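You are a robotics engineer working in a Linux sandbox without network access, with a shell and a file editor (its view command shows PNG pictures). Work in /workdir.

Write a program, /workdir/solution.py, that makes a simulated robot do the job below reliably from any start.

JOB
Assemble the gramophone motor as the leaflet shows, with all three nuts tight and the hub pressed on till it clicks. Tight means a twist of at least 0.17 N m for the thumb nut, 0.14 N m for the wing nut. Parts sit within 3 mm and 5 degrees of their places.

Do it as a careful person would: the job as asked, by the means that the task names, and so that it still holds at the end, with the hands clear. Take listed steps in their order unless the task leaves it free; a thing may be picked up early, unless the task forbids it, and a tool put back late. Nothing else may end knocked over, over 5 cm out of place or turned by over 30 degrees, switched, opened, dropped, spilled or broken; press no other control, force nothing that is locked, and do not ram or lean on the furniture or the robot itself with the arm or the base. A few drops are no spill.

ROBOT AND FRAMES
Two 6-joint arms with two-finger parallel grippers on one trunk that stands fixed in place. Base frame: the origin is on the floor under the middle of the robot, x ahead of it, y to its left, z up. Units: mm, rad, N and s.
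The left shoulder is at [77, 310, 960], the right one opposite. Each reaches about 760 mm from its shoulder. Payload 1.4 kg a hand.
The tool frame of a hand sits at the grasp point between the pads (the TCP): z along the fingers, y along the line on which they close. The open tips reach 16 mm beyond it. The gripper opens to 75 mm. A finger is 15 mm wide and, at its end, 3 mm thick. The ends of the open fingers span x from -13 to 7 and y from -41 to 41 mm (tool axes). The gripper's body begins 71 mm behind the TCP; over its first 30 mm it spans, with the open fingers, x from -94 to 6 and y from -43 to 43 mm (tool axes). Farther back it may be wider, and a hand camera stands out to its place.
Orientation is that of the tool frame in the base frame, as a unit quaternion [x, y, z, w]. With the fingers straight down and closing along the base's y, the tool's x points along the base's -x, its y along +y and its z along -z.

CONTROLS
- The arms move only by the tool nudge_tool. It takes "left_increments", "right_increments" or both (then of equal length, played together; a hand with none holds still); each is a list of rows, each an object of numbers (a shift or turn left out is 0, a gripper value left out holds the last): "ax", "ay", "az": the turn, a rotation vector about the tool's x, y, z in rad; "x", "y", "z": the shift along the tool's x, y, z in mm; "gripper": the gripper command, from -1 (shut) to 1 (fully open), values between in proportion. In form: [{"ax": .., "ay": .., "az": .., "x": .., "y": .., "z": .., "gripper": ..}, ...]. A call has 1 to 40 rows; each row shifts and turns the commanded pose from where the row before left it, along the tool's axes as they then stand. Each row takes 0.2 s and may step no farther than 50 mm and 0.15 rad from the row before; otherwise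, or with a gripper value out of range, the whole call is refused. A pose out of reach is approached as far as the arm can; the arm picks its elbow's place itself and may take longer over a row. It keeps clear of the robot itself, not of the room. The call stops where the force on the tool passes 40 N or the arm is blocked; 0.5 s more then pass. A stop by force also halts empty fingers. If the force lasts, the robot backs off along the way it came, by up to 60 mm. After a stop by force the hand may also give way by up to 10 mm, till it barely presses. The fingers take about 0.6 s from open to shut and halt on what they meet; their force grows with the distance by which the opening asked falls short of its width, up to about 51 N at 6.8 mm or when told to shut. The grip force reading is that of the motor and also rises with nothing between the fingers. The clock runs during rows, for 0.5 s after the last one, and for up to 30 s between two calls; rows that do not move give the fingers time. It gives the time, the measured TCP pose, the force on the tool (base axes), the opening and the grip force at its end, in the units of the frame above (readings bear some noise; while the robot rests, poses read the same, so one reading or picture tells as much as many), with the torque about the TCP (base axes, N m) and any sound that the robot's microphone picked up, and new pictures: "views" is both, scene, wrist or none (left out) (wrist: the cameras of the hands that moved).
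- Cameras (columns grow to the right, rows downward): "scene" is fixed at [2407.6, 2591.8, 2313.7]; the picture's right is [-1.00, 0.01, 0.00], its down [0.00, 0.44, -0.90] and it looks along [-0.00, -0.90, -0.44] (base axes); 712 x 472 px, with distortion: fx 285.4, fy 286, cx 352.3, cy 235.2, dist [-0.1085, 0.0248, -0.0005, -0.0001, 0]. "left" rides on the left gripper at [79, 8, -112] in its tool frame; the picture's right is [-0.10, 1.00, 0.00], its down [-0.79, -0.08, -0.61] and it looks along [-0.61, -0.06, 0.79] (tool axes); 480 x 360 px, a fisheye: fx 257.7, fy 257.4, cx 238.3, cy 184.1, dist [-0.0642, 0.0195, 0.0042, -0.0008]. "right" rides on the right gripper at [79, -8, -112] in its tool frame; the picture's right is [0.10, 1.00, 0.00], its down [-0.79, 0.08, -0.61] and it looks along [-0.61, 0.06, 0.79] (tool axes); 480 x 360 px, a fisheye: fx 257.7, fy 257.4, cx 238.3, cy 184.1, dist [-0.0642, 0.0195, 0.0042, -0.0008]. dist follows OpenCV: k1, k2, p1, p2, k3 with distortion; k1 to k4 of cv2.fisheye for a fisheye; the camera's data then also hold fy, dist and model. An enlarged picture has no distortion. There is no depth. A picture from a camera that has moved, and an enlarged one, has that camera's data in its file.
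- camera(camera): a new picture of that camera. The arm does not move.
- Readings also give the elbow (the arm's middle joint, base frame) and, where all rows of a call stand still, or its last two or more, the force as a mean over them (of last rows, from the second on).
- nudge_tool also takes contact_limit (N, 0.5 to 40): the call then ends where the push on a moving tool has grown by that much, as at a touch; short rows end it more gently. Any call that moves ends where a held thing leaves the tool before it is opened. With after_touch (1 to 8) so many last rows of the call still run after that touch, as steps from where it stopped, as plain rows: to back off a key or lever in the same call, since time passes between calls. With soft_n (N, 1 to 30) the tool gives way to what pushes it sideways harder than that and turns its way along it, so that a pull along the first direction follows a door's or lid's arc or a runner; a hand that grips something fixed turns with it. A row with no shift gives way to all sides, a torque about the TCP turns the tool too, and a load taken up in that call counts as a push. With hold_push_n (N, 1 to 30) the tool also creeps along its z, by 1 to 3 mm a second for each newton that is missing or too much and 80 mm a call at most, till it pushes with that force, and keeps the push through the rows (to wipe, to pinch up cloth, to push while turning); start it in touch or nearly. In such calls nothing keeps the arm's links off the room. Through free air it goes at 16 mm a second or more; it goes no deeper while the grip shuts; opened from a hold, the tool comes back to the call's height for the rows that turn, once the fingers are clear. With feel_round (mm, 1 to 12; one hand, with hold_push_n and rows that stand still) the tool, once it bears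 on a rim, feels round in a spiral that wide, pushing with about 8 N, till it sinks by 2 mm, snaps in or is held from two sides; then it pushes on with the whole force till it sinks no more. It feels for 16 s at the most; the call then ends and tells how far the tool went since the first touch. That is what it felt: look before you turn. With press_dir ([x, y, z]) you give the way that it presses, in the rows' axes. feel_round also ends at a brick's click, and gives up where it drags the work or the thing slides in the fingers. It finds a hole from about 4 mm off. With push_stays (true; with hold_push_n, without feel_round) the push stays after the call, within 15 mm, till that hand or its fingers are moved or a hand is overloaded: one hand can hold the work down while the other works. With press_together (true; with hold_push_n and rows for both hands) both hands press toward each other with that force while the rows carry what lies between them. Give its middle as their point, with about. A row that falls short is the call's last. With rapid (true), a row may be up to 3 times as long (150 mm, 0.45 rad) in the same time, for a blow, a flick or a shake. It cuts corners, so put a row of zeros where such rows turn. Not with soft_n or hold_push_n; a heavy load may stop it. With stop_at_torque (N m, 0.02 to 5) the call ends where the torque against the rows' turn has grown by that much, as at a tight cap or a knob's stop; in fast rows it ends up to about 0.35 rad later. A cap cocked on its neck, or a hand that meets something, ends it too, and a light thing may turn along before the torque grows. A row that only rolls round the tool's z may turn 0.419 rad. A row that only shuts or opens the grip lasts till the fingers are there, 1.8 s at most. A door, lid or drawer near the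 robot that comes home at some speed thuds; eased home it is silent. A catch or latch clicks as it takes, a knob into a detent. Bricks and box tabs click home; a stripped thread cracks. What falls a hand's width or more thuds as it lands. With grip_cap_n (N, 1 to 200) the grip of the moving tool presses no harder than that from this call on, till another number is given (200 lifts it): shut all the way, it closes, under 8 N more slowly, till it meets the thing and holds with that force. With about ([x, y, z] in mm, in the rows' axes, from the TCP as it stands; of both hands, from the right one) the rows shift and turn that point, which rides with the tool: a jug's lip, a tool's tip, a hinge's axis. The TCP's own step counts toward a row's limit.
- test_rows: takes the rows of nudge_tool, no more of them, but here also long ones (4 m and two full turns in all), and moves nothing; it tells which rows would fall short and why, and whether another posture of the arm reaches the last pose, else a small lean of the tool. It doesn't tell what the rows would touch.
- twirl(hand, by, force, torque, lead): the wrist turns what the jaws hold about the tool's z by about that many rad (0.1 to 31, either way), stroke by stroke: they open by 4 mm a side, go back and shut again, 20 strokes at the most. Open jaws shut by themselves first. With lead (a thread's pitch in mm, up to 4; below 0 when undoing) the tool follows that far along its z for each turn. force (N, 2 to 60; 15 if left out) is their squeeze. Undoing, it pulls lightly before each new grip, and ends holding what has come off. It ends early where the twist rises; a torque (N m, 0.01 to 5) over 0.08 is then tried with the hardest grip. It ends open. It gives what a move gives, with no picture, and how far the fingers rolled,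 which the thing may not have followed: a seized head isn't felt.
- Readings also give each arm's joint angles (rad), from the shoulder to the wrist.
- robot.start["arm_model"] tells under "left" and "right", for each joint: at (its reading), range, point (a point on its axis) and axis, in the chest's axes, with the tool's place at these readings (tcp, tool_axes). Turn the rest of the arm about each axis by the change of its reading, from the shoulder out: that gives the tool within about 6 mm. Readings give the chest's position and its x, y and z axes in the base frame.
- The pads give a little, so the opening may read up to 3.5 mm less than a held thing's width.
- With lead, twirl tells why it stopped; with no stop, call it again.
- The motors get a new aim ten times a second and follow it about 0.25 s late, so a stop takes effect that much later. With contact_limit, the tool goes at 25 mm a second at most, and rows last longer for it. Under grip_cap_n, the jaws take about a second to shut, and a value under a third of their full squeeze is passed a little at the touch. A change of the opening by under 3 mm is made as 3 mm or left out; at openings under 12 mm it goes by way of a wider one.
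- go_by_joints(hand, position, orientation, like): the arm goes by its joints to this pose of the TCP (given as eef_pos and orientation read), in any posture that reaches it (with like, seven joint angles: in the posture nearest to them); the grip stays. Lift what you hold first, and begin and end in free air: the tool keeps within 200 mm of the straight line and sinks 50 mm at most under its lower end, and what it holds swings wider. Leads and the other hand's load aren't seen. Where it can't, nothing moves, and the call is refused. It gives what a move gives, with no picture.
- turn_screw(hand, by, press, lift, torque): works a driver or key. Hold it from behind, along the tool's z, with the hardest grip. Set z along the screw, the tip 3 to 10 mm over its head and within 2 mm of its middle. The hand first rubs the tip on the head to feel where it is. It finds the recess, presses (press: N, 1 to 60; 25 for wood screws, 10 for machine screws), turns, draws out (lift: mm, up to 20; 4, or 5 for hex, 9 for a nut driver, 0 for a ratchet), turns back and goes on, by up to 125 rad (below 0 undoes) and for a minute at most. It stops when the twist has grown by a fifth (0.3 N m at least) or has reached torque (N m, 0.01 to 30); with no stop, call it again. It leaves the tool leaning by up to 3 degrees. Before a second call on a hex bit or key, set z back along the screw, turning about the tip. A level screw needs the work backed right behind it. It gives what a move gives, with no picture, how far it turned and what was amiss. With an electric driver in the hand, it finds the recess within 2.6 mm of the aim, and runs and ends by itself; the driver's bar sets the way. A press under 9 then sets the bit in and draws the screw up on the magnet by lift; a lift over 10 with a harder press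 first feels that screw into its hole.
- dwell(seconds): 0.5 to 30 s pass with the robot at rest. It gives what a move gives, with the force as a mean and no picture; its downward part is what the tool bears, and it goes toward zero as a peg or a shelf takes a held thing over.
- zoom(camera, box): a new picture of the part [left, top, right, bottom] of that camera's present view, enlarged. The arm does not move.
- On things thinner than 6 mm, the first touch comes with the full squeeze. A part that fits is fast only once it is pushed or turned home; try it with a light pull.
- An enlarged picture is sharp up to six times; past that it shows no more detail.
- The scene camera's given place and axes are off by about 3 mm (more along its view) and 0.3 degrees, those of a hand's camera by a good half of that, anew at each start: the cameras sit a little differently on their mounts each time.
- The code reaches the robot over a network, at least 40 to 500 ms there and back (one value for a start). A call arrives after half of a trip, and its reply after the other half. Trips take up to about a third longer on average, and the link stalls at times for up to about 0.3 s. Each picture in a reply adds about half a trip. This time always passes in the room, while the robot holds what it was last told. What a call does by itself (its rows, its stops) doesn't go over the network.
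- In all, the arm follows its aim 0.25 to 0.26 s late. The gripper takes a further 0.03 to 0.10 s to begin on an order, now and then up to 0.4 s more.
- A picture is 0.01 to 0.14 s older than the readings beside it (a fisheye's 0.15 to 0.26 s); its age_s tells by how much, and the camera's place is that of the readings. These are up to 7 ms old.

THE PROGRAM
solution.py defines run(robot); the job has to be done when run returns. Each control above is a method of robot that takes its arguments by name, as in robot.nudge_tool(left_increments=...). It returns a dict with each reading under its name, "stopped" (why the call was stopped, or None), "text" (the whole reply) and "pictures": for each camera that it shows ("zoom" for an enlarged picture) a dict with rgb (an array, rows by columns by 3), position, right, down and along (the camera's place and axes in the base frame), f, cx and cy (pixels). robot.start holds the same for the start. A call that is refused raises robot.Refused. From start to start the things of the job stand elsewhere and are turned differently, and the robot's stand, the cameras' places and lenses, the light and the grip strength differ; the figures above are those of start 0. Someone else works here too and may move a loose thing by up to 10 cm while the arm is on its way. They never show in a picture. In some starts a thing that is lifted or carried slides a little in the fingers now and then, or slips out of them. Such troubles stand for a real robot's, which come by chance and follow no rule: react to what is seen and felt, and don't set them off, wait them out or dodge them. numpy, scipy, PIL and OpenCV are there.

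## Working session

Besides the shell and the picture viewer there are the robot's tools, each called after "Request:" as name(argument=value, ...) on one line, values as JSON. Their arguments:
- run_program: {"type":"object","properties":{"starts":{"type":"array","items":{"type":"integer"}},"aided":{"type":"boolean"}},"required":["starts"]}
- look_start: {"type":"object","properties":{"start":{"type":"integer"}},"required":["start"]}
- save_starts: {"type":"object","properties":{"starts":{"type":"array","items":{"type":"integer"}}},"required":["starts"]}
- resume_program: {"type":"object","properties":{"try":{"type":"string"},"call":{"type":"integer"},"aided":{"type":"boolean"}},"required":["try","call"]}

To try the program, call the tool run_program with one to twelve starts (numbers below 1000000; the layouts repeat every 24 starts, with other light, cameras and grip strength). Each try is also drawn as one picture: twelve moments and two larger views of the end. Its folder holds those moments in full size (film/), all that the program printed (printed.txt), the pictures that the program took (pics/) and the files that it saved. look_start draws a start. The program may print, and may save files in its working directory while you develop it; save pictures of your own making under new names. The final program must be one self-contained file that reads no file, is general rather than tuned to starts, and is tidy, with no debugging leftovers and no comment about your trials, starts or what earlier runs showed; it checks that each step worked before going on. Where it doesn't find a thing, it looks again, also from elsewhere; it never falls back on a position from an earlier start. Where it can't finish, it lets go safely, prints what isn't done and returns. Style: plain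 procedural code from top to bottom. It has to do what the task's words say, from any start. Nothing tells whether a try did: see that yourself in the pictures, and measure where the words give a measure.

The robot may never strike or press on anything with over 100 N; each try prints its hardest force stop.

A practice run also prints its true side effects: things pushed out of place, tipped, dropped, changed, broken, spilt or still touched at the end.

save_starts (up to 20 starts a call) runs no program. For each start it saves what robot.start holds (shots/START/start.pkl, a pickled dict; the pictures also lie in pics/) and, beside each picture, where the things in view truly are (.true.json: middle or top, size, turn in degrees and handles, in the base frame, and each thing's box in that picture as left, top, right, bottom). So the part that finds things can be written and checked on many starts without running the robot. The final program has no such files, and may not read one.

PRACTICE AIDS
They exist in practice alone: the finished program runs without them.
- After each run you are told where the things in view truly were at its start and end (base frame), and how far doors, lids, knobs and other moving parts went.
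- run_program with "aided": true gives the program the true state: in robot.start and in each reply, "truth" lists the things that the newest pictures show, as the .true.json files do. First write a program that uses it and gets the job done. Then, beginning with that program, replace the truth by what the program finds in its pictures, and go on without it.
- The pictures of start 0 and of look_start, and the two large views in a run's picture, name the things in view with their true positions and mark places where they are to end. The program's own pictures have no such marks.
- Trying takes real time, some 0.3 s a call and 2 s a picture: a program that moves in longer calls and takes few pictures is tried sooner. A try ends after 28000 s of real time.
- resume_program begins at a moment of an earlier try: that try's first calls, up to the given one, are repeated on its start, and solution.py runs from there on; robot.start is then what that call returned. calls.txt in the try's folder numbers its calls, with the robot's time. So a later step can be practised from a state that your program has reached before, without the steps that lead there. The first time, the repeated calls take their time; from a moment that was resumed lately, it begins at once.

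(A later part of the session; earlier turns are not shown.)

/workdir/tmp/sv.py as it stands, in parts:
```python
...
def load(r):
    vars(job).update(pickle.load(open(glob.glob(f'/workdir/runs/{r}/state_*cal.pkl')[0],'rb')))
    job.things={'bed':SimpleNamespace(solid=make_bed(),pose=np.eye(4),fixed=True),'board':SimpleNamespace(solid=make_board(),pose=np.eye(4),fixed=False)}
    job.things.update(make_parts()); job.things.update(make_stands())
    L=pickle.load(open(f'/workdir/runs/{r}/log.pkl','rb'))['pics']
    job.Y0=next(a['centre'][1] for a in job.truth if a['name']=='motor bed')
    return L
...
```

```bash
cd /workdir && cat src/70_handling.py src/75_fastening.py src/80_job.py src/devhook.py; cat tmp/plan2.py
```

```text
# ---------------------------------------------------------------- looking at parts

def blockers_of(name):
    return standing_things([name])


def refit(hand, name, reach, turn=0.0):
    """Looks at a part that lies within reach mm, and so many rad about its axis, of where it was seen.
    Tells whether it is there."""
    thing, blockers = job.things[name], blockers_of(name)
    view = look(hand, middle_of(thing.solid, thing.pose), size_of(thing.solid) + 2 * reach + 15)
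    guesses = same_poses(thing.pose, np.linspace(-turn, turn, 2 * int(turn / 0.06) + 1))
    guess = sweep(view, thing.solid, guesses, reach, 0.5, blockers)[0]
    spread = (2 + reach / 2, 2 + reach / 2, 1.5, 0.01, 0.01, 0.05 + turn)
    result = fit([view], thing.solid, guess, spread, blockers=blockers, prior=thing.pose)
    if result.score > 0.33:
        thing.pose = nearest_like(thing, result.pose, thing.pose)
    return result.score > 0.33


def refit_held(loose=False):
    """Measures how the part sits in the fingers. Tells whether it was seen there. A picture tells
    little about its distance, so it is taken to have stayed in place unless it plainly has not."""
    held, pads = job.held, np.array([0, 0, 10.0])
    thing = job.things[held.name]
    m, options = thing.solid, dict(pivot=pads, prior=held.pose, axes=held.pose[:3, :3])
    view = in_tool_frame(look(held.hand, middle_of(m, tool_pose(held.hand) @ held.pose), size_of(m) + 25))
    free = fit([view], m, held.pose, (3, 0.7, 3, 0.01, 0.1, 0.1), search=2.5, **options)
    if free.score < 0.35:
        tipped = [turned(held.pose, rot([0, angle, 0]), pads) for angle in np.arange(-0.6, 0.61, 0.06)]
        other = best_fit([view], m, sweep(view, m, tipped, 10, 0.6)[:3], (6, 1, 6, 0.02, 0.3, 0.2), **options)
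        free = other if other.score > free.score + 0.08 else free
    firm = fit([view], m, free.pose, (0.2, 0.2, 0.2, 0.002, 0.003, 0.1), search=1, **options)
    result = firm if firm.score > free.score - 0.06 else free
    if result.score > 0.25:
        held.pose = nearest_like(thing, result.pose, held.pose)
    return result.score > 0.25


def bed_offset(hand, point, before=None, doubt=1.0):
    """Where the bed truly lies in the frame that the readings give, as seen around a point.
    before is what a picture from nearly the same place has shown, doubt how many mm that may be off."""
    view, bed = look(hand, point * [0.8, 0.7, 0.6], 220), assembly()
    hiding = standing_things([name for name, thing in job.things.items() if thing.fixed] + ['board'])
    if job.held is not None:
        hiding.append((swollen(job.things[job.held.name].solid, 1.5), view.tool @ job.held.pose))
    if before is not None:
        result = fit([view], bed, before, doubt * np.array([1, 1, 0.7, 0.003, 0.003, 0.006]), pivot=point, blockers=hiding)
        return result.pose if result.score > 0.3 else before
    options = dict(pivot=point, blockers=hiding, search=2.5, prior=np.eye(4))
    guesses = [np.eye(4), sweep(view, bed, [twist(np.r_[0, 0, 0, 0, 0, yaw], point) for yaw in (-0.015, 0, 0.015)], 14, 0.8, hiding)[0]]
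    spread = (4, 4, 3, 0.01, 0.01, 0.012)
    result = thorough_fit([view], bed, best_fit([view], bed, guesses, spread, **options).pose, spread, [(0, 4, 0), (4, 0, 0)], **options)
    return result.pose if result.score > 0.3 else np.eye(4)


def still_there(hand, name):
    """Looks at a part from above. Tells whether it lies about as was thought; if not, finds how it lies."""
    thing, before = job.things[name], job.things[name].pose
    middle = middle_of(thing.solid, before)
    if not (refit(hand, name, 16) if stand_of(name) else identify(hand, [name], middle, 0.18)):
        find_again(name, middle)
        return False
    thing.pose = nearest_like(thing, thing.pose, before)
    return alike(thing, thing.pose, before, 18, 8 * DEG)


def height_on_post(hand, name, seat):
    """How far over its seat a picture shows a part that is on its post, or None if it is not there."""
    thing = job.things[name]
    thing.pose = seat
    place, blockers = bed_offset(hand, seat[:3, 3] + thing.rise * UP) @ seat, blockers_of(name)
    view = look(hand, middle_of(thing.solid, place), size_of(thing.solid) + 30)
    spread = (0.5, 0.5, 1, 0.005, 0.005, 0.003 + 0.1 * (size_of(thing.solid) < 60))
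    results = [fit([view], thing.solid, shift(0, 0, lift) @ place, spread, blockers=blockers, search=1.2)
               for lift in np.arange(0, min(thing.rise, 24), 2.0)]
    best = max(results, key=lambda result: result.score - 0.03 * (result is not results[0]))
    thing.pose = seat @ inv(place) @ best.pose
    return thing.pose[2, 3] - seat[2, 3] if best.score > 0.25 else None


# ---------------------------------------------------------------- taking and putting

def close_on(name, move):
    """Brings the open fingers round the part and shuts them. Tells whether they hold it."""
    thing, hand = job.things[name], move.hand
    for _ in range(4):
        steer(hand, thing.pose @ move.grip, gain=0.8)
        if (abs(miss_of(hand, thing.pose @ move.grip)[:3]) < (1.5, 1.5, max(1, move.bite / 5))).all():
            break
    set_gap(hand, 0)
    if not -5 < gap_of(hand) - move.width < 3:
        open_and_rise(hand, move.width + 14)
        return False
    within = inv(tool_pose(hand)) @ thing.pose
    closing = (thing.pose[:3, :3].T @ (thing.pose @ move.grip)[:3, 1])
    within = turned(within, turn_onto(within[:3, :3] @ closing, (0, 1, 0)), apply(within, move.centre))
    job.held = SimpleNamespace(hand=hand, name=name, width=move.width,
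                               pose=shift(0, -apply(within, move.centre)[1], 0) @ within)
    thing.pose = None
    return True


def take(name, move):
    """Grips the part and lifts it. Tells whether that worked."""
    thing, hand = job.things[name], move.hand
    thing.pose = move.start
    travel(hand, shift(0, 0, 45) @ thing.pose @ move.grip, gap=move.width + 20)
    if not still_there(hand, name):
        return False
    glide(hand, [shift(0, 0, rise) @ thing.pose @ move.grip for rise in (30, 5)], stride=14, gap=move.width + 14)
    if not refit(hand, name, 4):
        open_and_rise(hand, move.width + 14)
        return False
    if not close_on(name, move):
        return False
    if stand_of(name):
        del job.things[stand_of(name)].load[name]
    glide(hand, [tool_pose(hand), shift(0, 0, 45) @ tool_pose(hand)], stride=9)
    return True


def height_over(hand, goal):
    return -miss_of(hand, goal)[2]


def touch_down(goal, rise, depth):
    """Lowers the held part squarely till it is depth mm on its post or bears on the tip. Tells if it went on."""
    hand = job.held.hand
    for _ in range(5):
        steer(hand, level_with(hand, goal), drop=np.clip(height_over(hand, goal) - rise - 2.5, 0.3, 6))
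        if np.linalg.norm(miss_of(hand, goal)[:2]) < 0.7 and height_over(hand, goal) < rise + 5:
            break
    steer(hand, level_with(hand, goal), drop=max(height_over(hand, goal) - rise + depth, 3), push=1.5, stride=3)
    if rise - depth < height_over(hand, goal) < rise - 1.2:
        steer(hand, tool_pose(hand), push=1.5, stride=3)
    return height_over(hand, goal) < rise - depth


def thread_on(seat, bed):
    """Brings the held part onto its post. Gives the tool's pose for the seat, or None if it did not go on.
    Where a small part bears on the tip, both are equally far from the camera, so a picture shows the miss."""
    held, hand, thing = job.held, job.held.hand, job.things[job.held.name]
    tip, small = seat[:3, 3] + thing.rise * UP, size_of(thing.solid) < 150
    doubt, depth = 1.0 if small else 0.3, np.clip((thing.rise - thing.thread) / 3, 3, 7)
    steer(hand, shift(0, 0, thing.rise + 9) @ bed @ seat @ inv(held.pose), gain=0.8)
    bed = bed_offset(hand, tip, bed, doubt)
    place, gain = bed @ seat, 1.0
    ray = unit(tip - apply(tool_pose(hand), mount_of(hand)[:3, 3]))
    ahead = unit(ray * [1, 1, 0])
    for along, across in ((0, 0), (0, 0), (1.3, 0), (-1.3, 0), (0, 0), (0, 1.3), (0, -1.3), (2.6, 0), (-2.6, 0)):
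        offset = along * ahead + across * np.cross(UP, ahead)
        goal = pose(p=offset) @ place @ inv(held.pose)
        if touch_down(goal, thing.rise, depth):
            return goal
        refit_held()
        T = tool_pose(hand) @ held.pose
        miss = untwist(shift(0, 0, thing.rise) @ bed_offset(hand, tip, bed, doubt) @ seat @ inv(T), T[:3, 3])
        miss[:3] += offset - small * np.clip(miss[2] / ray[2], -5, 5) * ray
        height = small * np.clip(T[2, 3] - place[2, 3] - thing.rise + 0.5, -2, 3)
        place = twist(np.r_[gain * np.clip(miss[:2], -4, 4), height, 0, 0, gain * miss[5]], place[:3, 3]) @ place
        glide(hand, [tool_pose(hand), shift(0, 0, 12 + 5 * (not small)) @ tool_pose(hand)], stride=5)
        gain = 0.6
    return None


def wiggle(hand, point, turn):
    """Rocks the hand a little about a point, and turns it to and fro about the upright there."""
    A, pivot = job.aims[hand], apply(job.read_poses[hand] @ inv(tool_pose(hand)), point)
    phases = np.arange(1, 9) * np.pi / 4
    send(hand, [twist(np.r_[0, 0, 0, 0.012 * out[:2], turn * out[1]], pivot) @ A for out in spokes(phases)] + [A])


def lower(goal):
    """Lowers the held part along its post till it bears. Tells how far it is then above the goal."""
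    hand = job.held.hand
    if height_over(hand, goal) > 1.5:
        glide(hand, [level_with(hand, goal), goal], stride=6, push=1.5)
    for push in (3, 5, 7):
        if height_over(hand, goal) < 2:
            break
        send(hand, steps_between(job.aims[hand], aim_for(hand, goal, push), 4))
        if height_over(hand, goal) > 2:
            wiggle(hand, apply(tool_pose(hand), job.held.pose[:3, 3]), 0.1 if is_round(job.things[job.held.name]) else 0.01)
    return height_over(hand, goal)


def put(name, seat):
    """Threads the held part onto its post and lowers it till it bears. Tells whether it went on."""
    thing, held, hand = job.things[name], job.held, job.held.hand
    aside = -55 if name == 'bridge' else 0
    travel(hand, shift(aside, 0, thing.rise + 14) @ seat @ inv(held.pose))
    refit_held()
    bed = bed_offset(hand, seat[:3, 3] + thing.rise * UP)
    if aside:
        glide(hand, [shift(0, 0, thing.rise + 14) @ bed @ seat @ inv(held.pose)], stride=12)
    goal = thread_on(seat, bed)
    if goal is not None:
        lower(shift(0, 0, thing.thread) @ goal)
    return goal is not None


def set_down(T):
    """Lowers the held part to the board, about as the pose T says."""
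    held, hand = job.held, job.held.hand
    travel(hand, shift(0, 0, 35) @ T @ inv(held.pose))
    refit_held()
    goal = T @ inv(held.pose)
    goal = shift(0, 0, BOARD_TOP - apply(goal, carried_points(hand))[:, 2].min()) @ goal
    steer(hand, shift(0, 0, 5) @ goal, gain=1, stride=8)
    steer(hand, level_with(hand, goal), drop=4 + height_over(hand, goal), stride=3)


def open_and_rise(hand, gap):
    glide(hand, [tool_pose(hand)], stride=15)
    set_gap(hand, gap)
    glide(hand, [shift(0, 0, 45) @ tool_pose(hand)], stride=10)


def let_go(T):
    """Opens the fingers just enough, and lifts the hand off the part, which is left at T."""
    held, job.held = job.held, None
    job.things[held.name].pose = T
    open_and_rise(held.hand, held.width + 9)


# ---------------------------------------------------------------- nuts and hub

SWING = 104 * DEG           # how far the wrist rolls to either side
TIPS_OVER_SEAT = {'left thumb nut': 5.5, 'right thumb nut': 5.5, 'wing nut': 9.0}


def plan_turning(name):
    """The hand that turns a nut most easily, and the tool's pose there in the middle of its swing."""
    thing, best = job.things[name], None
    for hand in HANDS:
        for lean in (15, 20, 25, 30):
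            tips = thing.seat[:3, 3] + TIPS_OVER_SEAT[name] * UP
            middle = pose(downward(bearing(hand, tips), lean * DEG), tips) @ shift(-2, 0, -TIP)
            poses = [turned(middle, rot(angle * UP), tips) for angle in np.linspace(-SWING, SWING, 7)]
            cost = max(strain(hand, T, 0, 0) for T in poses) + lean / 20
            if best is None or cost < best.cost:
                best = SimpleNamespace(cost=cost, hand=hand, middle=middle, axis=tips)
    if best.cost == np.inf:
        raise Stuck(f'neither arm reaches round the {name}')
    return best


def swing(plan, end, step, gap, **options):
    """Sets the fingers, then turns the hand about the nut's axis to an angle. Tells whether it stopped early."""
    angles = np.linspace(plan.angle, end, int(abs(end - plan.angle) / step) + 2)[1:]
    aims = [aim_for(plan.hand, plan.bed @ turned(plan.middle, rot(angle * UP), plan.axis)) for angle in angles]
    stopped = send(plan.hand, [job.aims[plan.hand]] + aims, gap, rapid=step > 0.15, **options)
    plan.angle = wrap(heading(tool_pose(plan.hand)) - heading(plan.bed @ plan.middle))
    return bool(stopped)


def grip_angle(plan, thing, highest):
    """The angle of the swing, up to highest, at which the fingers face the nut squarely."""
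    if is_round(thing):
        return highest
    return highest - (highest - heading(thing.pose) + heading(plan.bed @ plan.middle)) % np.pi


def screw_down(name):
    """Runs a nut down its thread stroke by stroke, and tightens it where it meets its seat."""
    thing, plan = job.things[name], plan_turning(name)
    hand, width = plan.hand, thing.grips[0][2]
    wide, light = width + (9 if is_round(thing) else 14), width - (3.2 if is_round(thing) else 2.2)
    travel(hand, shift(0, 0, 35) @ plan.middle, gap=wide)
    plan.bed, plan.angle = bed_offset(hand, plan.axis), 0.0
    thing.pose = plan.bed @ thing.pose
    glide(hand, [shift(0, 0, 20) @ plan.bed @ plan.middle, plan.bed @ plan.middle], stride=8)
    plan.bed = pose(p=0.7 * np.clip(miss_of(hand, plan.bed @ plan.middle)[:3], -2, 2) * UP) @ plan.bed
    met_seat = False
    for _ in range(30):
        if not is_round(thing):
            follow_wings(plan, name)
        start = grip_angle(plan, thing, 0.6 if met_seat and is_round(thing) else SWING)
        swing(plan, start, 0.38, wide)
        start = plan.angle
        if met_seat:
            if swing(plan, max(start - 1.2, -SWING), 0.06, 0, stop_at_torque=thing.tight):
                break
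            met_seat = False
        else:
            met_seat = swing(plan, -SWING if is_round(thing) else -np.pi / 2, 0.38, light, stop_at_torque=0.1)
        thing.pose = thing.pose @ spin(plan.angle - start)
    else:
        open_and_rise(hand, wide)
        raise Stuck(f'the {name} does not come tight')
    open_and_rise(hand, wide)
    return hand


def follow_wings(plan, name):
    """Measures how far the wing nut has come."""
    thing = job.things[name]
    before = thing.pose
    if refit(plan.hand, name, 2, turn=0.4):
        thing.pose = pose(p=np.r_[before[:2, 3], thing.pose[2, 3]]) @ spin(heading(thing.pose))


def press_home():
    """Presses the held part down, harder and harder, till it is heard to click. Tells whether it was."""
    hand = job.held.hand
    T = tool_pose(hand)
    for push in (8, 13, 18, 23, 27, 31, 35):
        stopped = send(hand, steps_between(job.aims[hand], aim_for(hand, T, push), 8))
        if any(sound in str(job.reading.get('heard')) for sound in ('snap', 'click')):
            return True
        if stopped:
            break
    return False


# ---------------------------------------------------------------- the job

def begin(robot):
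    job.robot, job.held = robot, None
    note_reading(robot.start)
    job.aims = dict(job.read_poses)
    job.mounts = {hand: inv(job.aims[hand]) @ camera_pose(robot.start['pictures'][hand]) for hand in HANDS}
    job.lenses = {hand: dict(robot.start['pictures'][hand], rgb=None, mount=job.mounts[hand]) for hand in HANDS}
    job.parked = {hand: False for hand in HANDS}
    job.first_guess, job.errors, job.sights = shift(-450, 0, -750), np.zeros(54), []
    update_estimate(0)
    parts, stands = make_parts(), make_stands()
    job.parts, job.stands, job.things = list(parts), list(stands), {**parts, **stands}
    for name, m in (('bed', make_bed()), ('board', make_board()), ('unexplored', make_unexplored())):
        job.things[name] = SimpleNamespace(solid=m, pose=np.eye(4), fixed=name == 'bed')


def bring_to_seat(name):
    """Makes one move with a part. Gives the hand and the seat if it has put the part on its post."""
    move = plan_move(name)
    if move is None:
        raise Stuck(f'the {name} lies where no grip reaches it')
    if not take(name, move):
        return None
    if move.rest is not None:
        set_down(move.goal)
        let_go(move.rest)
        return None
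    if not (put(name, move.goal) or put(name, move.goal)):
        raise Stuck(f'the {name} does not go onto its post')
    if name == 'hub' and not press_home():
        let_go(move.goal)
        raise Stuck('the hub does not click')
    let_go(move.goal)
    return move


def fit_part(name):
    thing = job.things[name]
    for _ in range(14):
        try:
            move = bring_to_seat(name)
        except Slipped:
            held, job.held = job.held, None
            point = middle_of(thing.solid, tool_pose(held.hand) @ held.pose)
            open_and_rise(held.hand, held.width + 9)
            find_again(name, point)
            continue
        if move is None:
            continue
        height = height_on_post(move.hand, name, move.goal)
        if thing.thread and height is not None:
            height = height_on_post(screw_down(name), name, thing.pose @ shift(0, 0, -height))
        if height is None or height > 2.5:
            raise Stuck(f'the {name} is not on its seat')
        thing.pose, thing.fixed = shift(0, 0, 0) @ move.goal, True
        return
    raise Stuck(f'the {name} could not be brought to its place')


def run(robot):
    begin(robot)
    try:
        survey()
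        for name in job.parts:
            fit_part(name)
    except Stuck as trouble:
        print('Stopped:', trouble)
        print('Not done:', ', '.join(name for name in job.parts if not job.things[name].fixed))
    for hand in HANDS:
        park(hand)
# ======== DEV HOOK ========
import pickle, time, os, sys
np.set_printoptions(precision=2, suppress=True, linewidth=200)
DEV = SimpleNamespace(calls=0, moves=[], n=0, t0=time.time(), last=None, pics=[])
class Spy:
    def __init__(s, r): s.r = r; s.start = r.start; s.Refused = r.Refused
    def __getattr__(s, name):
        def f(**k):
            DEV.calls += 1; rep = getattr(s.r, name)(**k); DEV.last = rep
            if name not in ('zoom', 'camera', 'test_rows'):
                DEV.moves.append(dict(call=DEV.calls, name=name, args=k, rep={a: b for a, b in rep.items() if a not in ('pictures', 'truth')}))
                if rep.get('stopped'): say('STOPPED', rep['stopped'])
            return rep
        return f
def say(*a):
    print(f"[{DEV.calls} t={job.reading['clock']:.0f} r={time.time()-DEV.t0:.0f}]", *a, flush=True)
def overlay(view, items, text='', k=2, blockers=()):
    im = cv2.resize((255 * (view.rgb[:, :, ::-1] / 255.) ** 0.75).astype(np.uint8), None, fx=k, fy=k, interpolation=cv2.INTER_CUBIC)
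    for i, (m, T) in enumerate(items):
        e = outline(view, m, T, [o for j, o in enumerate(items) if j != i] + list(blockers), spacing=4)
        if not len(e): continue
        for p, w in zip(in_picture(view, e, T)[0], matches(view, e, T, 1.3)[2]):
            cv2.circle(im, tuple(np.round(((p + 0.5) * k - 0.5) * 8).astype(int)), 9, (0, 255, 0) if w > 0.3 else (255, 0, 255), -1, cv2.LINE_AA, 3)
    im = np.ascontiguousarray(im[::-1, ::-1]); DEV.n += 1
    cv2.putText(im, f'{DEV.n} c{DEV.calls} {text}', (5, 32), 0, 1.1, (0, 0, 255), 2)
    cv2.imwrite(f'ov_{DEV.n:03d}.jpg', im, [cv2.IMWRITE_JPEG_QUALITY, 80]); return DEV.n
def mm_deg(x): return np.asarray(x) * [1, 1, 1, 1 / DEG, 1 / DEG, 1 / DEG]
_note_sight = note_sight
def note_sight(view, f, rounds=1):
    n = overlay(view, [(assembly(), f.pose)], 'bed')
    _note_sight(view, f, rounds)
    h, q, cam, piv, w = job.sights[-1]
    say(f'ov{n} sight {h} score {f.score:.2f} off', mm_deg(untwist(f.pose, f.pivot)), 'resid', mm_deg(untwist(true_camera(h, q, estimate(h)) @ inv(cam), piv)))
_hand_view = hand_view
def reading_pose(h): return job.read_poses[h]
def hand_view(hand, picture, rgb, f, centre):
    v = _hand_view(hand, picture, rgb, f, centre)
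    DEV.pics.append(dict(call=DEV.calls, hand=hand, rgb=rgb, f=f, centre=centre, camera=v.camera, tool=v.tool, joints=v.joints, gap=gap_of(hand)))
    return v
def checkpoint(tag):
    job.dev_calls = DEV.calls
    pickle.dump({k: v for k, v in vars(job).items() if k not in ('robot', 'reading')}, open(f'state_{DEV.calls:04d}_{tag}.pkl', 'wb'))
    say('checkpoint', tag)
def restore(robot, blob):
    import base64, zlib
    vars(job).update(pickle.loads(zlib.decompress(base64.b64decode(blob)))); job.robot = robot; note_reading(robot.start); DEV.calls = job.dev_calls
def dump():
    pickle.dump(dict(moves=DEV.moves, pics=DEV.pics), open('log.pkl', 'wb'))
def slack(h): return (aim_for(h, tool_pose(h)) - job.aims[h])[2, 3]
def F(h): return np.array(job.reading[h+'_ft_force'])
def wrapfn(name, after):
    g = globals()
    if name not in g: return
    f = g[name]
    def w(*a, **k):
        r = f(*a, **k); after(r, *a, **k); return r
    g[name] = w
def _after_steer(r, h, goal, drop=0.0, **k):
    DEV.goal = goal
    say(f'  steer drop {drop:.1f} miss', mm_deg(miss_of(h, goal)).round(1), f'z {tool_pose(h)[2,3]:.1f} slack {slack(h):.1f} Fz {F(h)[2]}')
wrapfn('steer', _after_steer)
_fit = fit
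def fit(views, m, T, *a, **k):
    r = _fit(views, m, T, *a, **k); DEV.fit = (views[0], m, k.get('prior') if k.get('prior') is not None else T, r, k.get('blockers', ())); return r
_tfit = thorough_fit
def thorough_fit(views, m, T, *a, **k):
    r = _tfit(views, m, T, *a, **k); DEV.fit = (views[0], m, k.get('prior') if k.get('prior') is not None else T, r, k.get('blockers', ())); return r
def lag_weight(h):
    q = reading_joints(h); th = job.things[job.held.name]; p = middle_of(th.solid, job.held.pose)
    z = np.array([apply(forward(h, q + dq), p)[2] for dq in np.vstack([np.zeros(6), 1e-5 * np.eye(6)])]); g = (z[1:] - z[0]) / 1e-5 / STIFFNESS
    lag = backward(h, job.aims[h]) - q; w = 1 / np.array([3, 8, 8, 8, 4, 4]) ** 2
    return (g * w) @ lag / ((g * w) @ g)
def _after_travel(r, h, goal, *a, **k):
    say('  travel miss', mm_deg(miss_of(h, goal)).round(1), 'F', F(h), 'gap', gap_of(h), f'weight {lag_weight(h):.1f}' if job.held else '')
wrapfn('travel', _after_travel)
def _after_take(r, name, mv):
    if job.held: say('  took', r, 'gap', gap_of(mv.hand), 'F', F(mv.hand), f'weight {lag_weight(mv.hand):.1f}')
wrapfn('take', _after_take)
def _show(tag):
    def after(res, *a, **k):
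        v, m, T, r, bl = DEV.fit
        n = overlay(v, [(m, r.pose)], tag + ' ' + ' '.join(x for x in a if isinstance(x, str)), blockers=bl)
        DEV.pics[-1].update(tag=tag, args=[x for x in a if isinstance(x, str)], fit=r.pose, held=job.held and (job.held.name, job.held.pose), ov=n)
        say(f'ov{n}', tag, *[x for x in a if isinstance(x, str)], f'score {r.score:.2f}/{r.total:.0f} moved', mm_deg(untwist(r.pose @ inv(T), r.pivot)).round(1))
    return after
for _n in ('refit', 'refit_held', 'bed_offset'): wrapfn(_n, _show(_n))
def refresh_parts():
    fresh = make_parts()
    for n in fresh:
        fresh[n].pose, fresh[n].fixed = job.things[n].pose, job.things[n].fixed
    job.things.update(fresh); job.things['surroundings'].solid = make_surroundings()
    job.things['bed'].solid = make_bed()
    for t in job.things.values(): t.solid.inset = 0.25
wrapfn('wiggle', lambda r, h, *a: say(f'  wiggled z {tool_pose(h)[2,3]:.1f} slack {slack(h):.1f}'))
wrapfn('lower', lambda r, *a: say(f'  lowered, height {r:.1f}'))
wrapfn('scrub', lambda r, h: say('  scrubbed', mm_deg(miss_of(h, DEV.goal)).round(1), f'z {tool_pose(h)[2,3]:.1f} slack {slack(h):.1f}'))
wrapfn('touch_down', lambda r, *a: say('  touch_down', r, 'goal', a[0][:3,3]))
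exec(open('/workdir/tmp/dev.py').read())
S=pickle.load(open('/workdir/runs/009_start1/state_0038_cal.pkl','rb'))
PEGS={'left pillar':(-40,60),'right pillar':(-40,0),'second wheel':(40,75),'governor':(40,-5),'spindle':(40,-75),'brake':(-35,-65)}
NAMES={'spring barrel':'barrel','pawl':'pawl','ratchet wheel':'ratchet','wing nut':'wing nut','turntable hub':'hub','motor bridge':'bridge'}
def setup(s):
    vars(job).update(pickle.loads(pickle.dumps(S)))
    T=json.load(open(f'/workdir/shots/{s}/pics/000_left.true.json'))['things']
    Y0=[t for t in T if t['name']=='motor bridge'][0]['centre'][1]-268; O=np.array([465,Y0,752])
    job.first_guess=shift(0,-35-Y0,0)@job.first_guess; job.sights=[]; job.bases={h:arm_base(h,estimate(h)) for h in HANDS}
    job.things={'bed':SimpleNamespace(solid=make_bed(),pose=np.eye(4),fixed=True),'board':SimpleNamespace(solid=make_board(),pose=np.eye(4),fixed=False)}
    job.things.update(make_parts()); job.things.update(make_stands())
    job.things['leaflet'].pose=shift(205,0,-12)
    for n,P in (('peg board',shift(65,-260,0)),('bridge rest',shift(10,268,0))):
        job.things[n].pose=P
        for k,U in job.things[n].load.items(): job.things[k].pose=P@U
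    nuts=sorted([t for t in T if t['name']=='thumb nut'],key=lambda t:-t['centre'][1])
    for t in T:
        n=NAMES.get(t['name']) or (['left thumb nut','right thumb nut'][nuts.index(t)] if t in nuts else None)
        if not n: continue
        th=job.things[n]; tilt=t['tilt']*DEG; c=np.array(t['centre'])-O
        if n=='wing nut': R=spin((t['yaw']+90)*DEG)@pose(rot([0,tilt,0]))
        elif n=='pawl': R=spin((t['yaw']-90)*DEG)@pose(rot([tilt,0,0]))
        elif n=='bridge': R=np.eye(4)
        else: R=pose(rot([0,tilt*np.sign(c[0]),0]))
        R=pose(p=c-middle_of(th.solid,R))@R
        if n!='bridge': R=shift(0,0,-clearance(relief([(make_board(),np.eye(4))],0),apply(R,np.vstack([corners_of(th.solid),th.solid.edges[::3,POINT]*[.9,.9,1]])))if tilt else 0)@R
        th.pose=R
    return Y0
if __name__=='__main__':
  for s in map(int,sys.argv[1:]):
    Y0=setup(s); out=[]; t=time.time()
    for n in make_parts():
        th=job.things[n]; txt=n.replace('left ','L').replace('right ','R')[:6]
        for k in range(5):
            mv=plan_move(n)
            if mv is None: txt+=' NONE'; break
            lean=lambda T: round(np.degrees(np.arctan2(-(T@mv.grip)[2,0],-(T@mv.grip)[2,2])))
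            txt+=f' {mv.hand[0]}{mv.cost:.1f}({lean(mv.start)},{lean(mv.goal)})' if (mv.cost>2.5 or k) else ''
            if mv.rest is None: break
            th.pose=mv.rest
        if ' ' in txt[6:] or '(' in txt or 'NONE' in txt: out.append(txt)
        th.pose=th.seat; th.fixed=True
        if th.thread:
            p=plan_turning(n); out.append(f'turn {p.hand[0]}{p.cost:.1f}/{angle_between(p.middle[:3,2],-UP)/DEG:.0f}')
    print(s,Y0,f'{time.time()-t:.0f}s',' | '.join(out),flush=True)
```

```bash
cd /workdir && cat tmp/sv.py; cat tmp/dev.py | head -80; cat src/exp21.py; ls runs | tail -8; ls runs/033*/ | head -30; ls runs/033*/pics | head; df -h /workdir | tail -1; python3 -c "
import json
T=json.load(open('shots/1/pics/000_scene.true.json'))
print(T.keys())
for t in T['things']: print(t)
"
```

```text
exec(open('/workdir/tmp/dev.py').read())
RUNS=('030_start17','030_start22','031_start4','031_start16')
def load(r):
    vars(job).update(pickle.load(open(glob.glob(f'/workdir/runs/{r}/state_*cal.pkl')[0],'rb')))
    job.things={'bed':SimpleNamespace(solid=make_bed(),pose=np.eye(4),fixed=True),'board':SimpleNamespace(solid=make_board(),pose=np.eye(4),fixed=False)}
    job.things.update(make_parts()); job.things.update(make_stands())
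    L=pickle.load(open(f'/workdir/runs/{r}/log.pkl','rb'))['pics']
    job.Y0=next(a['centre'][1] for a in job.truth if a['name']=='motor bed')
    return L
def view_of(p):
    rgb=p['rgb']; keep=1
    if rgb is None:
        f,centre=p['f'],p['centre']; u,v=np.meshgrid(np.arange(1120.0),np.arange(520.0))
        source=fisheye_pixels(p['hand'],np.dstack([u-centre[0],v-centre[1],np.full(u.shape,f)]))
        rgb=cv2.remap(p['raw'],source.astype(np.float32),None,cv2.INTER_CUBIC,borderMode=cv2.BORDER_REPLICATE)
        fm=source-(239.5,179.5); keep=(abs(fm)<(238,178)).all(2)&(np.linalg.norm(fm,axis=2)<262)
    v=make_view(rgb,p['f'],p['centre'],p['camera']); v.hand,v.tool=p['hand'],p['tool']; v.blockers=[(make_hand(p['gap']),v.tool)]; v.keep*=keep
    return v
LEAF={'030_start17':(205,-11,2.2),'030_start22':(205,-39,0),'031_start4':(208,-29,-2.6),'031_start16':(208,-1,0)}
def known(r):
    job.things['leaflet'].pose=shift(*LEAF[r][:2],-12)@spin(LEAF[r][2]*DEG)
    for n,T in (('peg board',shift(65,-260,0)),('bridge rest',shift(10,268,0))):
        job.things[n].pose=T
        for k,U in job.things[n].load.items(): job.things[k].pose=T@U
import sys,pickle,time,json,glob
for _f in sorted(glob.glob('/workdir/src/[1-8][0-9]_*.py')): exec(compile(open(_f).read(),_f,'exec'))
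np.set_printoptions(precision=2,suppress=True,linewidth=200)
def cam_pose(p):
    u,_,vt=np.linalg.svd(np.array([p['right'],p['down'],p['along']],float).T); return pose(u@vt,p['position'])
def rpose(r,h): return pose(Rotation.from_quat(r[h+'_orientation']).as_matrix(),r[h+'_eef_pos'])
def pview(p,cam=None): return make_view(p['rgb'],p['f'],(p['cx'],p['cy']),cam_pose(p) if cam is None else cam)
def sheet(ims,cols,out,w=None):
    w=w or ims[0].shape[1]
    ims=[cv2.resize(np.ascontiguousarray(i),(w,w*i.shape[0]//i.shape[1]),interpolation=cv2.INTER_AREA) for i in ims]
    H=max(i.shape[0] for i in ims); ims=[np.vstack([i,np.zeros((H-i.shape[0],w,3),np.uint8)]) for i in ims]
    while len(ims)%cols: ims.append(np.zeros_like(ims[0]))
    cv2.imwrite(out,np.vstack([np.hstack(ims[i:i+cols]) for i in range(0,len(ims),cols)]))
def draw(view,items,k=2,text='',gamma=0.75,blockers=()):
    im=cv2.resize((255*(view.rgb[:,:,::-1]/255.)**gamma).astype(np.uint8),None,fx=k,fy=k,interpolation=cv2.INTER_CUBIC)
    for i,(m,T) in enumerate(items):
        e=outline(view,m,T,[o for j,o in enumerate(items) if j!=i]+list(blockers),spacing=4)
        if not len(e): continue
        uv=in_picture(view,e,T)[0]; w=matches(view,e,T,1.3)[2]
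        for p,ww in zip(uv,w): cv2.circle(im,tuple(np.round(((p+0.5)*k-0.5)*8).astype(int)),8,(0,255,0) if ww>0.3 else (255,0,255),-1,cv2.LINE_AA,3)
    im=np.ascontiguousarray(im[::-1,::-1]); cv2.putText(im,text,(5,30),0,1,(0,0,255),2); return im
def bundle(build,g,free,views,Ts,widths=(5,4,3,2,1.5,1.3,1.3),gs=1.0,spread=(3,3,3,.03,.03,.03),group=None,blockers=None,pivots=None):
    """geometry fit; Ts are poses per group"""
    global steps_along
    g=dict(g); g0=dict(g); group=group or list(range(len(views))); T0=list(Ts); Ts=list(Ts); nf=len(free); orig=steps_along
    for width in widths:
        rec=[]
        def record(L): rec.append(orig(L)); return rec[-1]
        steps_along=record; m=build(g); ms=[]
        for k in free:
            it=iter(rec); steps_along=lambda L: next(it); ms.append(build({**g,k:g[k]+0.01}))
        steps_along=orig
        m.edges[:,TOOTH]=np.arange(len(m.edges))
        H=np.zeros((nf+6*len(Ts),)*2); b=np.zeros(len(H)); sc=[]
        for i,v in enumerate(views):
            T=Ts[group[i]]; e=outline(v,m,T,blockers[i] if blockers else ())
            if len(e)<5: continue
            idx=e[:,TOOTH].astype(int); slope,r,w=matches(v,e,T,width); sc.append(w.mean()); w=w*e[:,CREASE]/(width+.5)**2
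            J=np.zeros((len(e),len(H))); radial=unit(e[:,POINT]-m.edges[idx,POINT])
            for j,mm in enumerate(ms):
                d=mm.edges[idx,POINT]-m.edges[idx,POINT]+radial*(abs(mm.edges[idx,LIMB])-abs(m.edges[idx,LIMB]))[:,None]
                J[:,j]=((d@T[:3,:3].T)*slope).sum(1)/0.01
            piv=T0[group[i]][:3,3] if pivots is None else pivots[group[i]]
            J[:,nf+6*group[i]:nf+6*group[i]+6]=np.c_[slope,np.cross(apply(T,e[:,POINT])-piv,slope)]
            H+=J.T@(J*w[:,None]); b+=J.T@(w*r)
        W=np.r_[np.full(nf,1/gs**2),np.tile(1/np.square(spread),len(Ts))]
        P=[T0[i][:3,3] if pivots is None else pivots[i] for i in range(len(Ts))]
        b-=W*np.concatenate([[g[k]-g0[k] for k in free]]+[untwist(T@inv(t0),p) for T,t0,p in zip(Ts,T0,P)])
        H+=np.diag(W); x=np.linalg.solve(H,b)
        for j,k in enumerate(free): g[k]+=x[j]
        Ts=[twist(x[nf+6*i:nf+6*i+6],P[i])@T for i,T in enumerate(Ts)]
    sd=np.sqrt(np.diag(np.linalg.inv(H)))
    print(' '.join(f'{k}={g[k]:.2f}({sd[j]:.2f})' for j,k in enumerate(free)),'score',np.round(np.mean(sc),2))
    return g,Ts
def undist(p,f=600,c=(240,240),n=480):
    u,v=np.meshgrid(np.arange(n),np.arange(n)); P=np.stack([(u-c[0])/f,(v-c[1])/f,np.ones_like(u)],-1).reshape(1,-1,3)
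    K=np.array([[p['f'],0,p['cx']],[0,p['fy'],p['cy']],[0,0,1]])
    uv=cv2.fisheye.projectPoints(P,np.zeros(3),np.zeros(3),K,np.array(p['dist'][:4],float))[0].reshape(n,n,2).astype(np.float32)
    return dict(p,rgb=cv2.remap(p['rgb'],uv,None,cv2.INTER_CUBIC),f=f,cx=c[0],cy=c[1])
def run(robot):
    restore(Spy(robot), STATE); job.aims=dict(job.read_poses); hand='right'
    def sight(tag):
        bed, middle = assembly(), np.array([0.0, 0.0, 30.0])
        view = look(hand, middle, 290)
        r = fit([view], bed, sweep(view, bed, [np.eye(4)], 18, 1.2)[0], (20, 20, 20, 0.1, 0.1, 0.1), pivot=middle, search=3)
        r = fit([view], bed, r.pose, (20, 20, 20, 0.1, 0.1, 0.1), pivot=middle, search=1.5)
        say(tag,(reading_joints(hand)/DEG).round(1),round(r.score,2),mm_deg(untwist(r.pose,middle)).round(1),job.reading[hand+'_ft_force'])
    def to(q,stride=30):
        q0=backward(hand,job.aims[hand]); send(hand,paced([forward(hand,x) for x in np.linspace(q0,q,12)],stride))
    q=reading_joints(hand)
    out=[]
    for tag,d in (('in3',(0,-10,20,-10,0,0)),('out1',(0,3,-6,3,0,0))):
        to(q+np.array(d)*DEG); sight(tag); print(job.reading['text'])
        p=job.robot.camera(camera='scene')['pictures']['scene']; C=inv(camera_pose(p)); pics=[p]
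        for pt,w in (((0,0,100),700),((100,0,1100),900),((450,-100,900),600)):
            x=apply(C,pt); u=p['f']*x[:2]/x[2]+[p['cx'],p['cy']]; h=p['f']*w/2/x[2]
            pics.append(job.robot.zoom(camera='scene',box=[int(max(0,u[0]-h)),int(max(0,u[1]-h)),int(min(p['rgb'].shape[1],u[0]+h)),int(min(p['rgb'].shape[0],u[1]+h))])['pictures']['zoom'])
        pics.append(job.robot.camera(camera='left')['pictures']['left'])
        print([ (t['name'],t['centre']) for t in (DEV.last['truth']['things'] if isinstance(DEV.last['truth'],dict) else DEV.last['truth'])])
        out.append(pics)
    pickle.dump(out,open('out.pkl','wb'))
028_start1
029_start1
030_start17
030_start22
031_start16
031_start4
032_start22
033_start22
calls.txt
film
film.png
out.pkl
pics
printed.txt
solution.py
069_zoom.json
069_zoom.png
070_scene.json
070_scene.png
071_zoom.json
071_zoom.png
072_zoom.json
072_zoom.png
073_zoom.json
073_zoom.png
/dev/vda        252G  2.8G   79G   4% /
dict_keys(['time_s', 'things'])
{'name': 'spring barrel', 'centre': [664.0, 239.0, 756.0], 'size': [70.0, 70.0, 32.0], 'yaw': 113.0, 'tilt': 0, 'foot_top_z': [740.0, 772.0], 'box': [262, 160, 291, 188]}
{'name': 'second wheel', 'centre': [570.0, -220.0, 788.0], 'size': [54.0, 54.0, 56.0], 'yaw': -90.0, 'tilt': 0, 'foot_top_z': [760.0, 816.0], 'box': [461, 193, 488, 218]}
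{'name': 'turntable spindle', 'centre': [570.0, -370.0, 805.0], 'size': [42.0, 42.0, 90.0], 'yaw': -90.0, 'tilt': 0, 'foot_top_z': [760.0, 850.0], 'box': [528, 192, 552, 221]}
{'name': 'governor', 'centre': [570.0, -300.0, 789.0], 'size': [32.0, 32.0, 58.0], 'yaw': -90.0, 'tilt': 0, 'foot_top_z': [760.0, 818.0], 'box': [502, 195, 521, 218]}
{'name': 'speed brake', 'centre': [497.0, -360.0, 790.0], 'size': [38.0, 23.0, 61.0], 'yaw': -90.0, 'tilt': 0, 'foot_top_z': [760.0, 821.0], 'box': [528, 225, 552, 250]}
{'name': 'pillar', 'centre': [490.0, -235.0, 791.0], 'size': [16.0, 16.0, 62.0], 'yaw': -90.0, 'tilt': 0, 'foot_top_z': [760.0, 822.0], 'box': [476, 225, 492, 248]}
{'name': 'pillar', 'centre': [490.0, -295.0, 791.0], 'size': [16.0, 16.0, 62.0], 'yaw': -90.0, 'tilt': 0, 'foot_top_z': [760.0, 822.0], 'box': [504, 227, 521, 250]}
{'name': 'motor bridge', 'centre': [475.0, 233.0, 771.0], 'size': [232.0, 40.0, 19.0], 'yaw': -90.0, 'tilt': 0, 'foot_top_z': [762.0, 781.0], 'box': [207, 224, 317, 249]}
{'name': 'pawl', 'centre': [361.0, 141.0, 757.0], 'size': [12.0, 26.0, 10.0], 'yaw': 121.0, 'tilt': 0, 'foot_top_z': [752.0, 762.0], 'box': [295, 283, 301, 296]}
{'name': 'ratchet wheel', 'centre': [558.0, 176.0, 756.0], 'size': [37.0, 37.0, 8.0], 'yaw': 27.0, 'tilt': 0, 'foot_top_z': [752.0, 760.0], 'box': [286, 201, 304, 218]}
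{'name': 'thumb nut', 'centre': [344.0, -198.0, 759.0], 'size': [24.0, 24.0, 14.0], 'yaw': -60.0, 'tilt': 0, 'foot_top_z': [752.0, 766.0], 'box': [462, 300, 476, 314]}
{'name': 'thumb nut', 'centre': [367.0, 208.0, 759.0], 'size': [24.0, 24.0, 14.0], 'yaw': -106.0, 'tilt': 0, 'foot_top_z': [752.0, 766.0], 'box': [259, 277, 271, 290]}
{'name': 'wing nut', 'centre': [314.0, -77.0, 750.0], 'size': [42.0, 16.0, 22.0], 'yaw': -179.0, 'tilt': 90, 'foot_top_z': [734.0, 765.0], 'box': [400, 309, 412, 331]}
{'name': 'turntable hub', 'centre': [615.0, 6.0, 768.0], 'size': [48.0, 48.0, 32.0], 'yaw': -164.0, 'tilt': 0, 'foot_top_z': [752.0, 784.0], 'box': [361, 181, 382, 200]}
{'name': 'bridge rest', 'centre': [475.0, 233.0, 757.0], 'size': [170.0, 60.0, 10.0], 'yaw': -90.0, 'tilt': 0, 'foot_top_z': [752.0, 762.0], 'box': [221, 224, 304, 254]}
{'name': 'peg board', 'centre': [530.0, -295.0, 767.0], 'size': [220.0, 140.0, 30.0], 'yaw': -90.0, 'tilt': 0, 'foot_top_z': [752.0, 782.0], 'box': [453, 203, 559, 263]}
```

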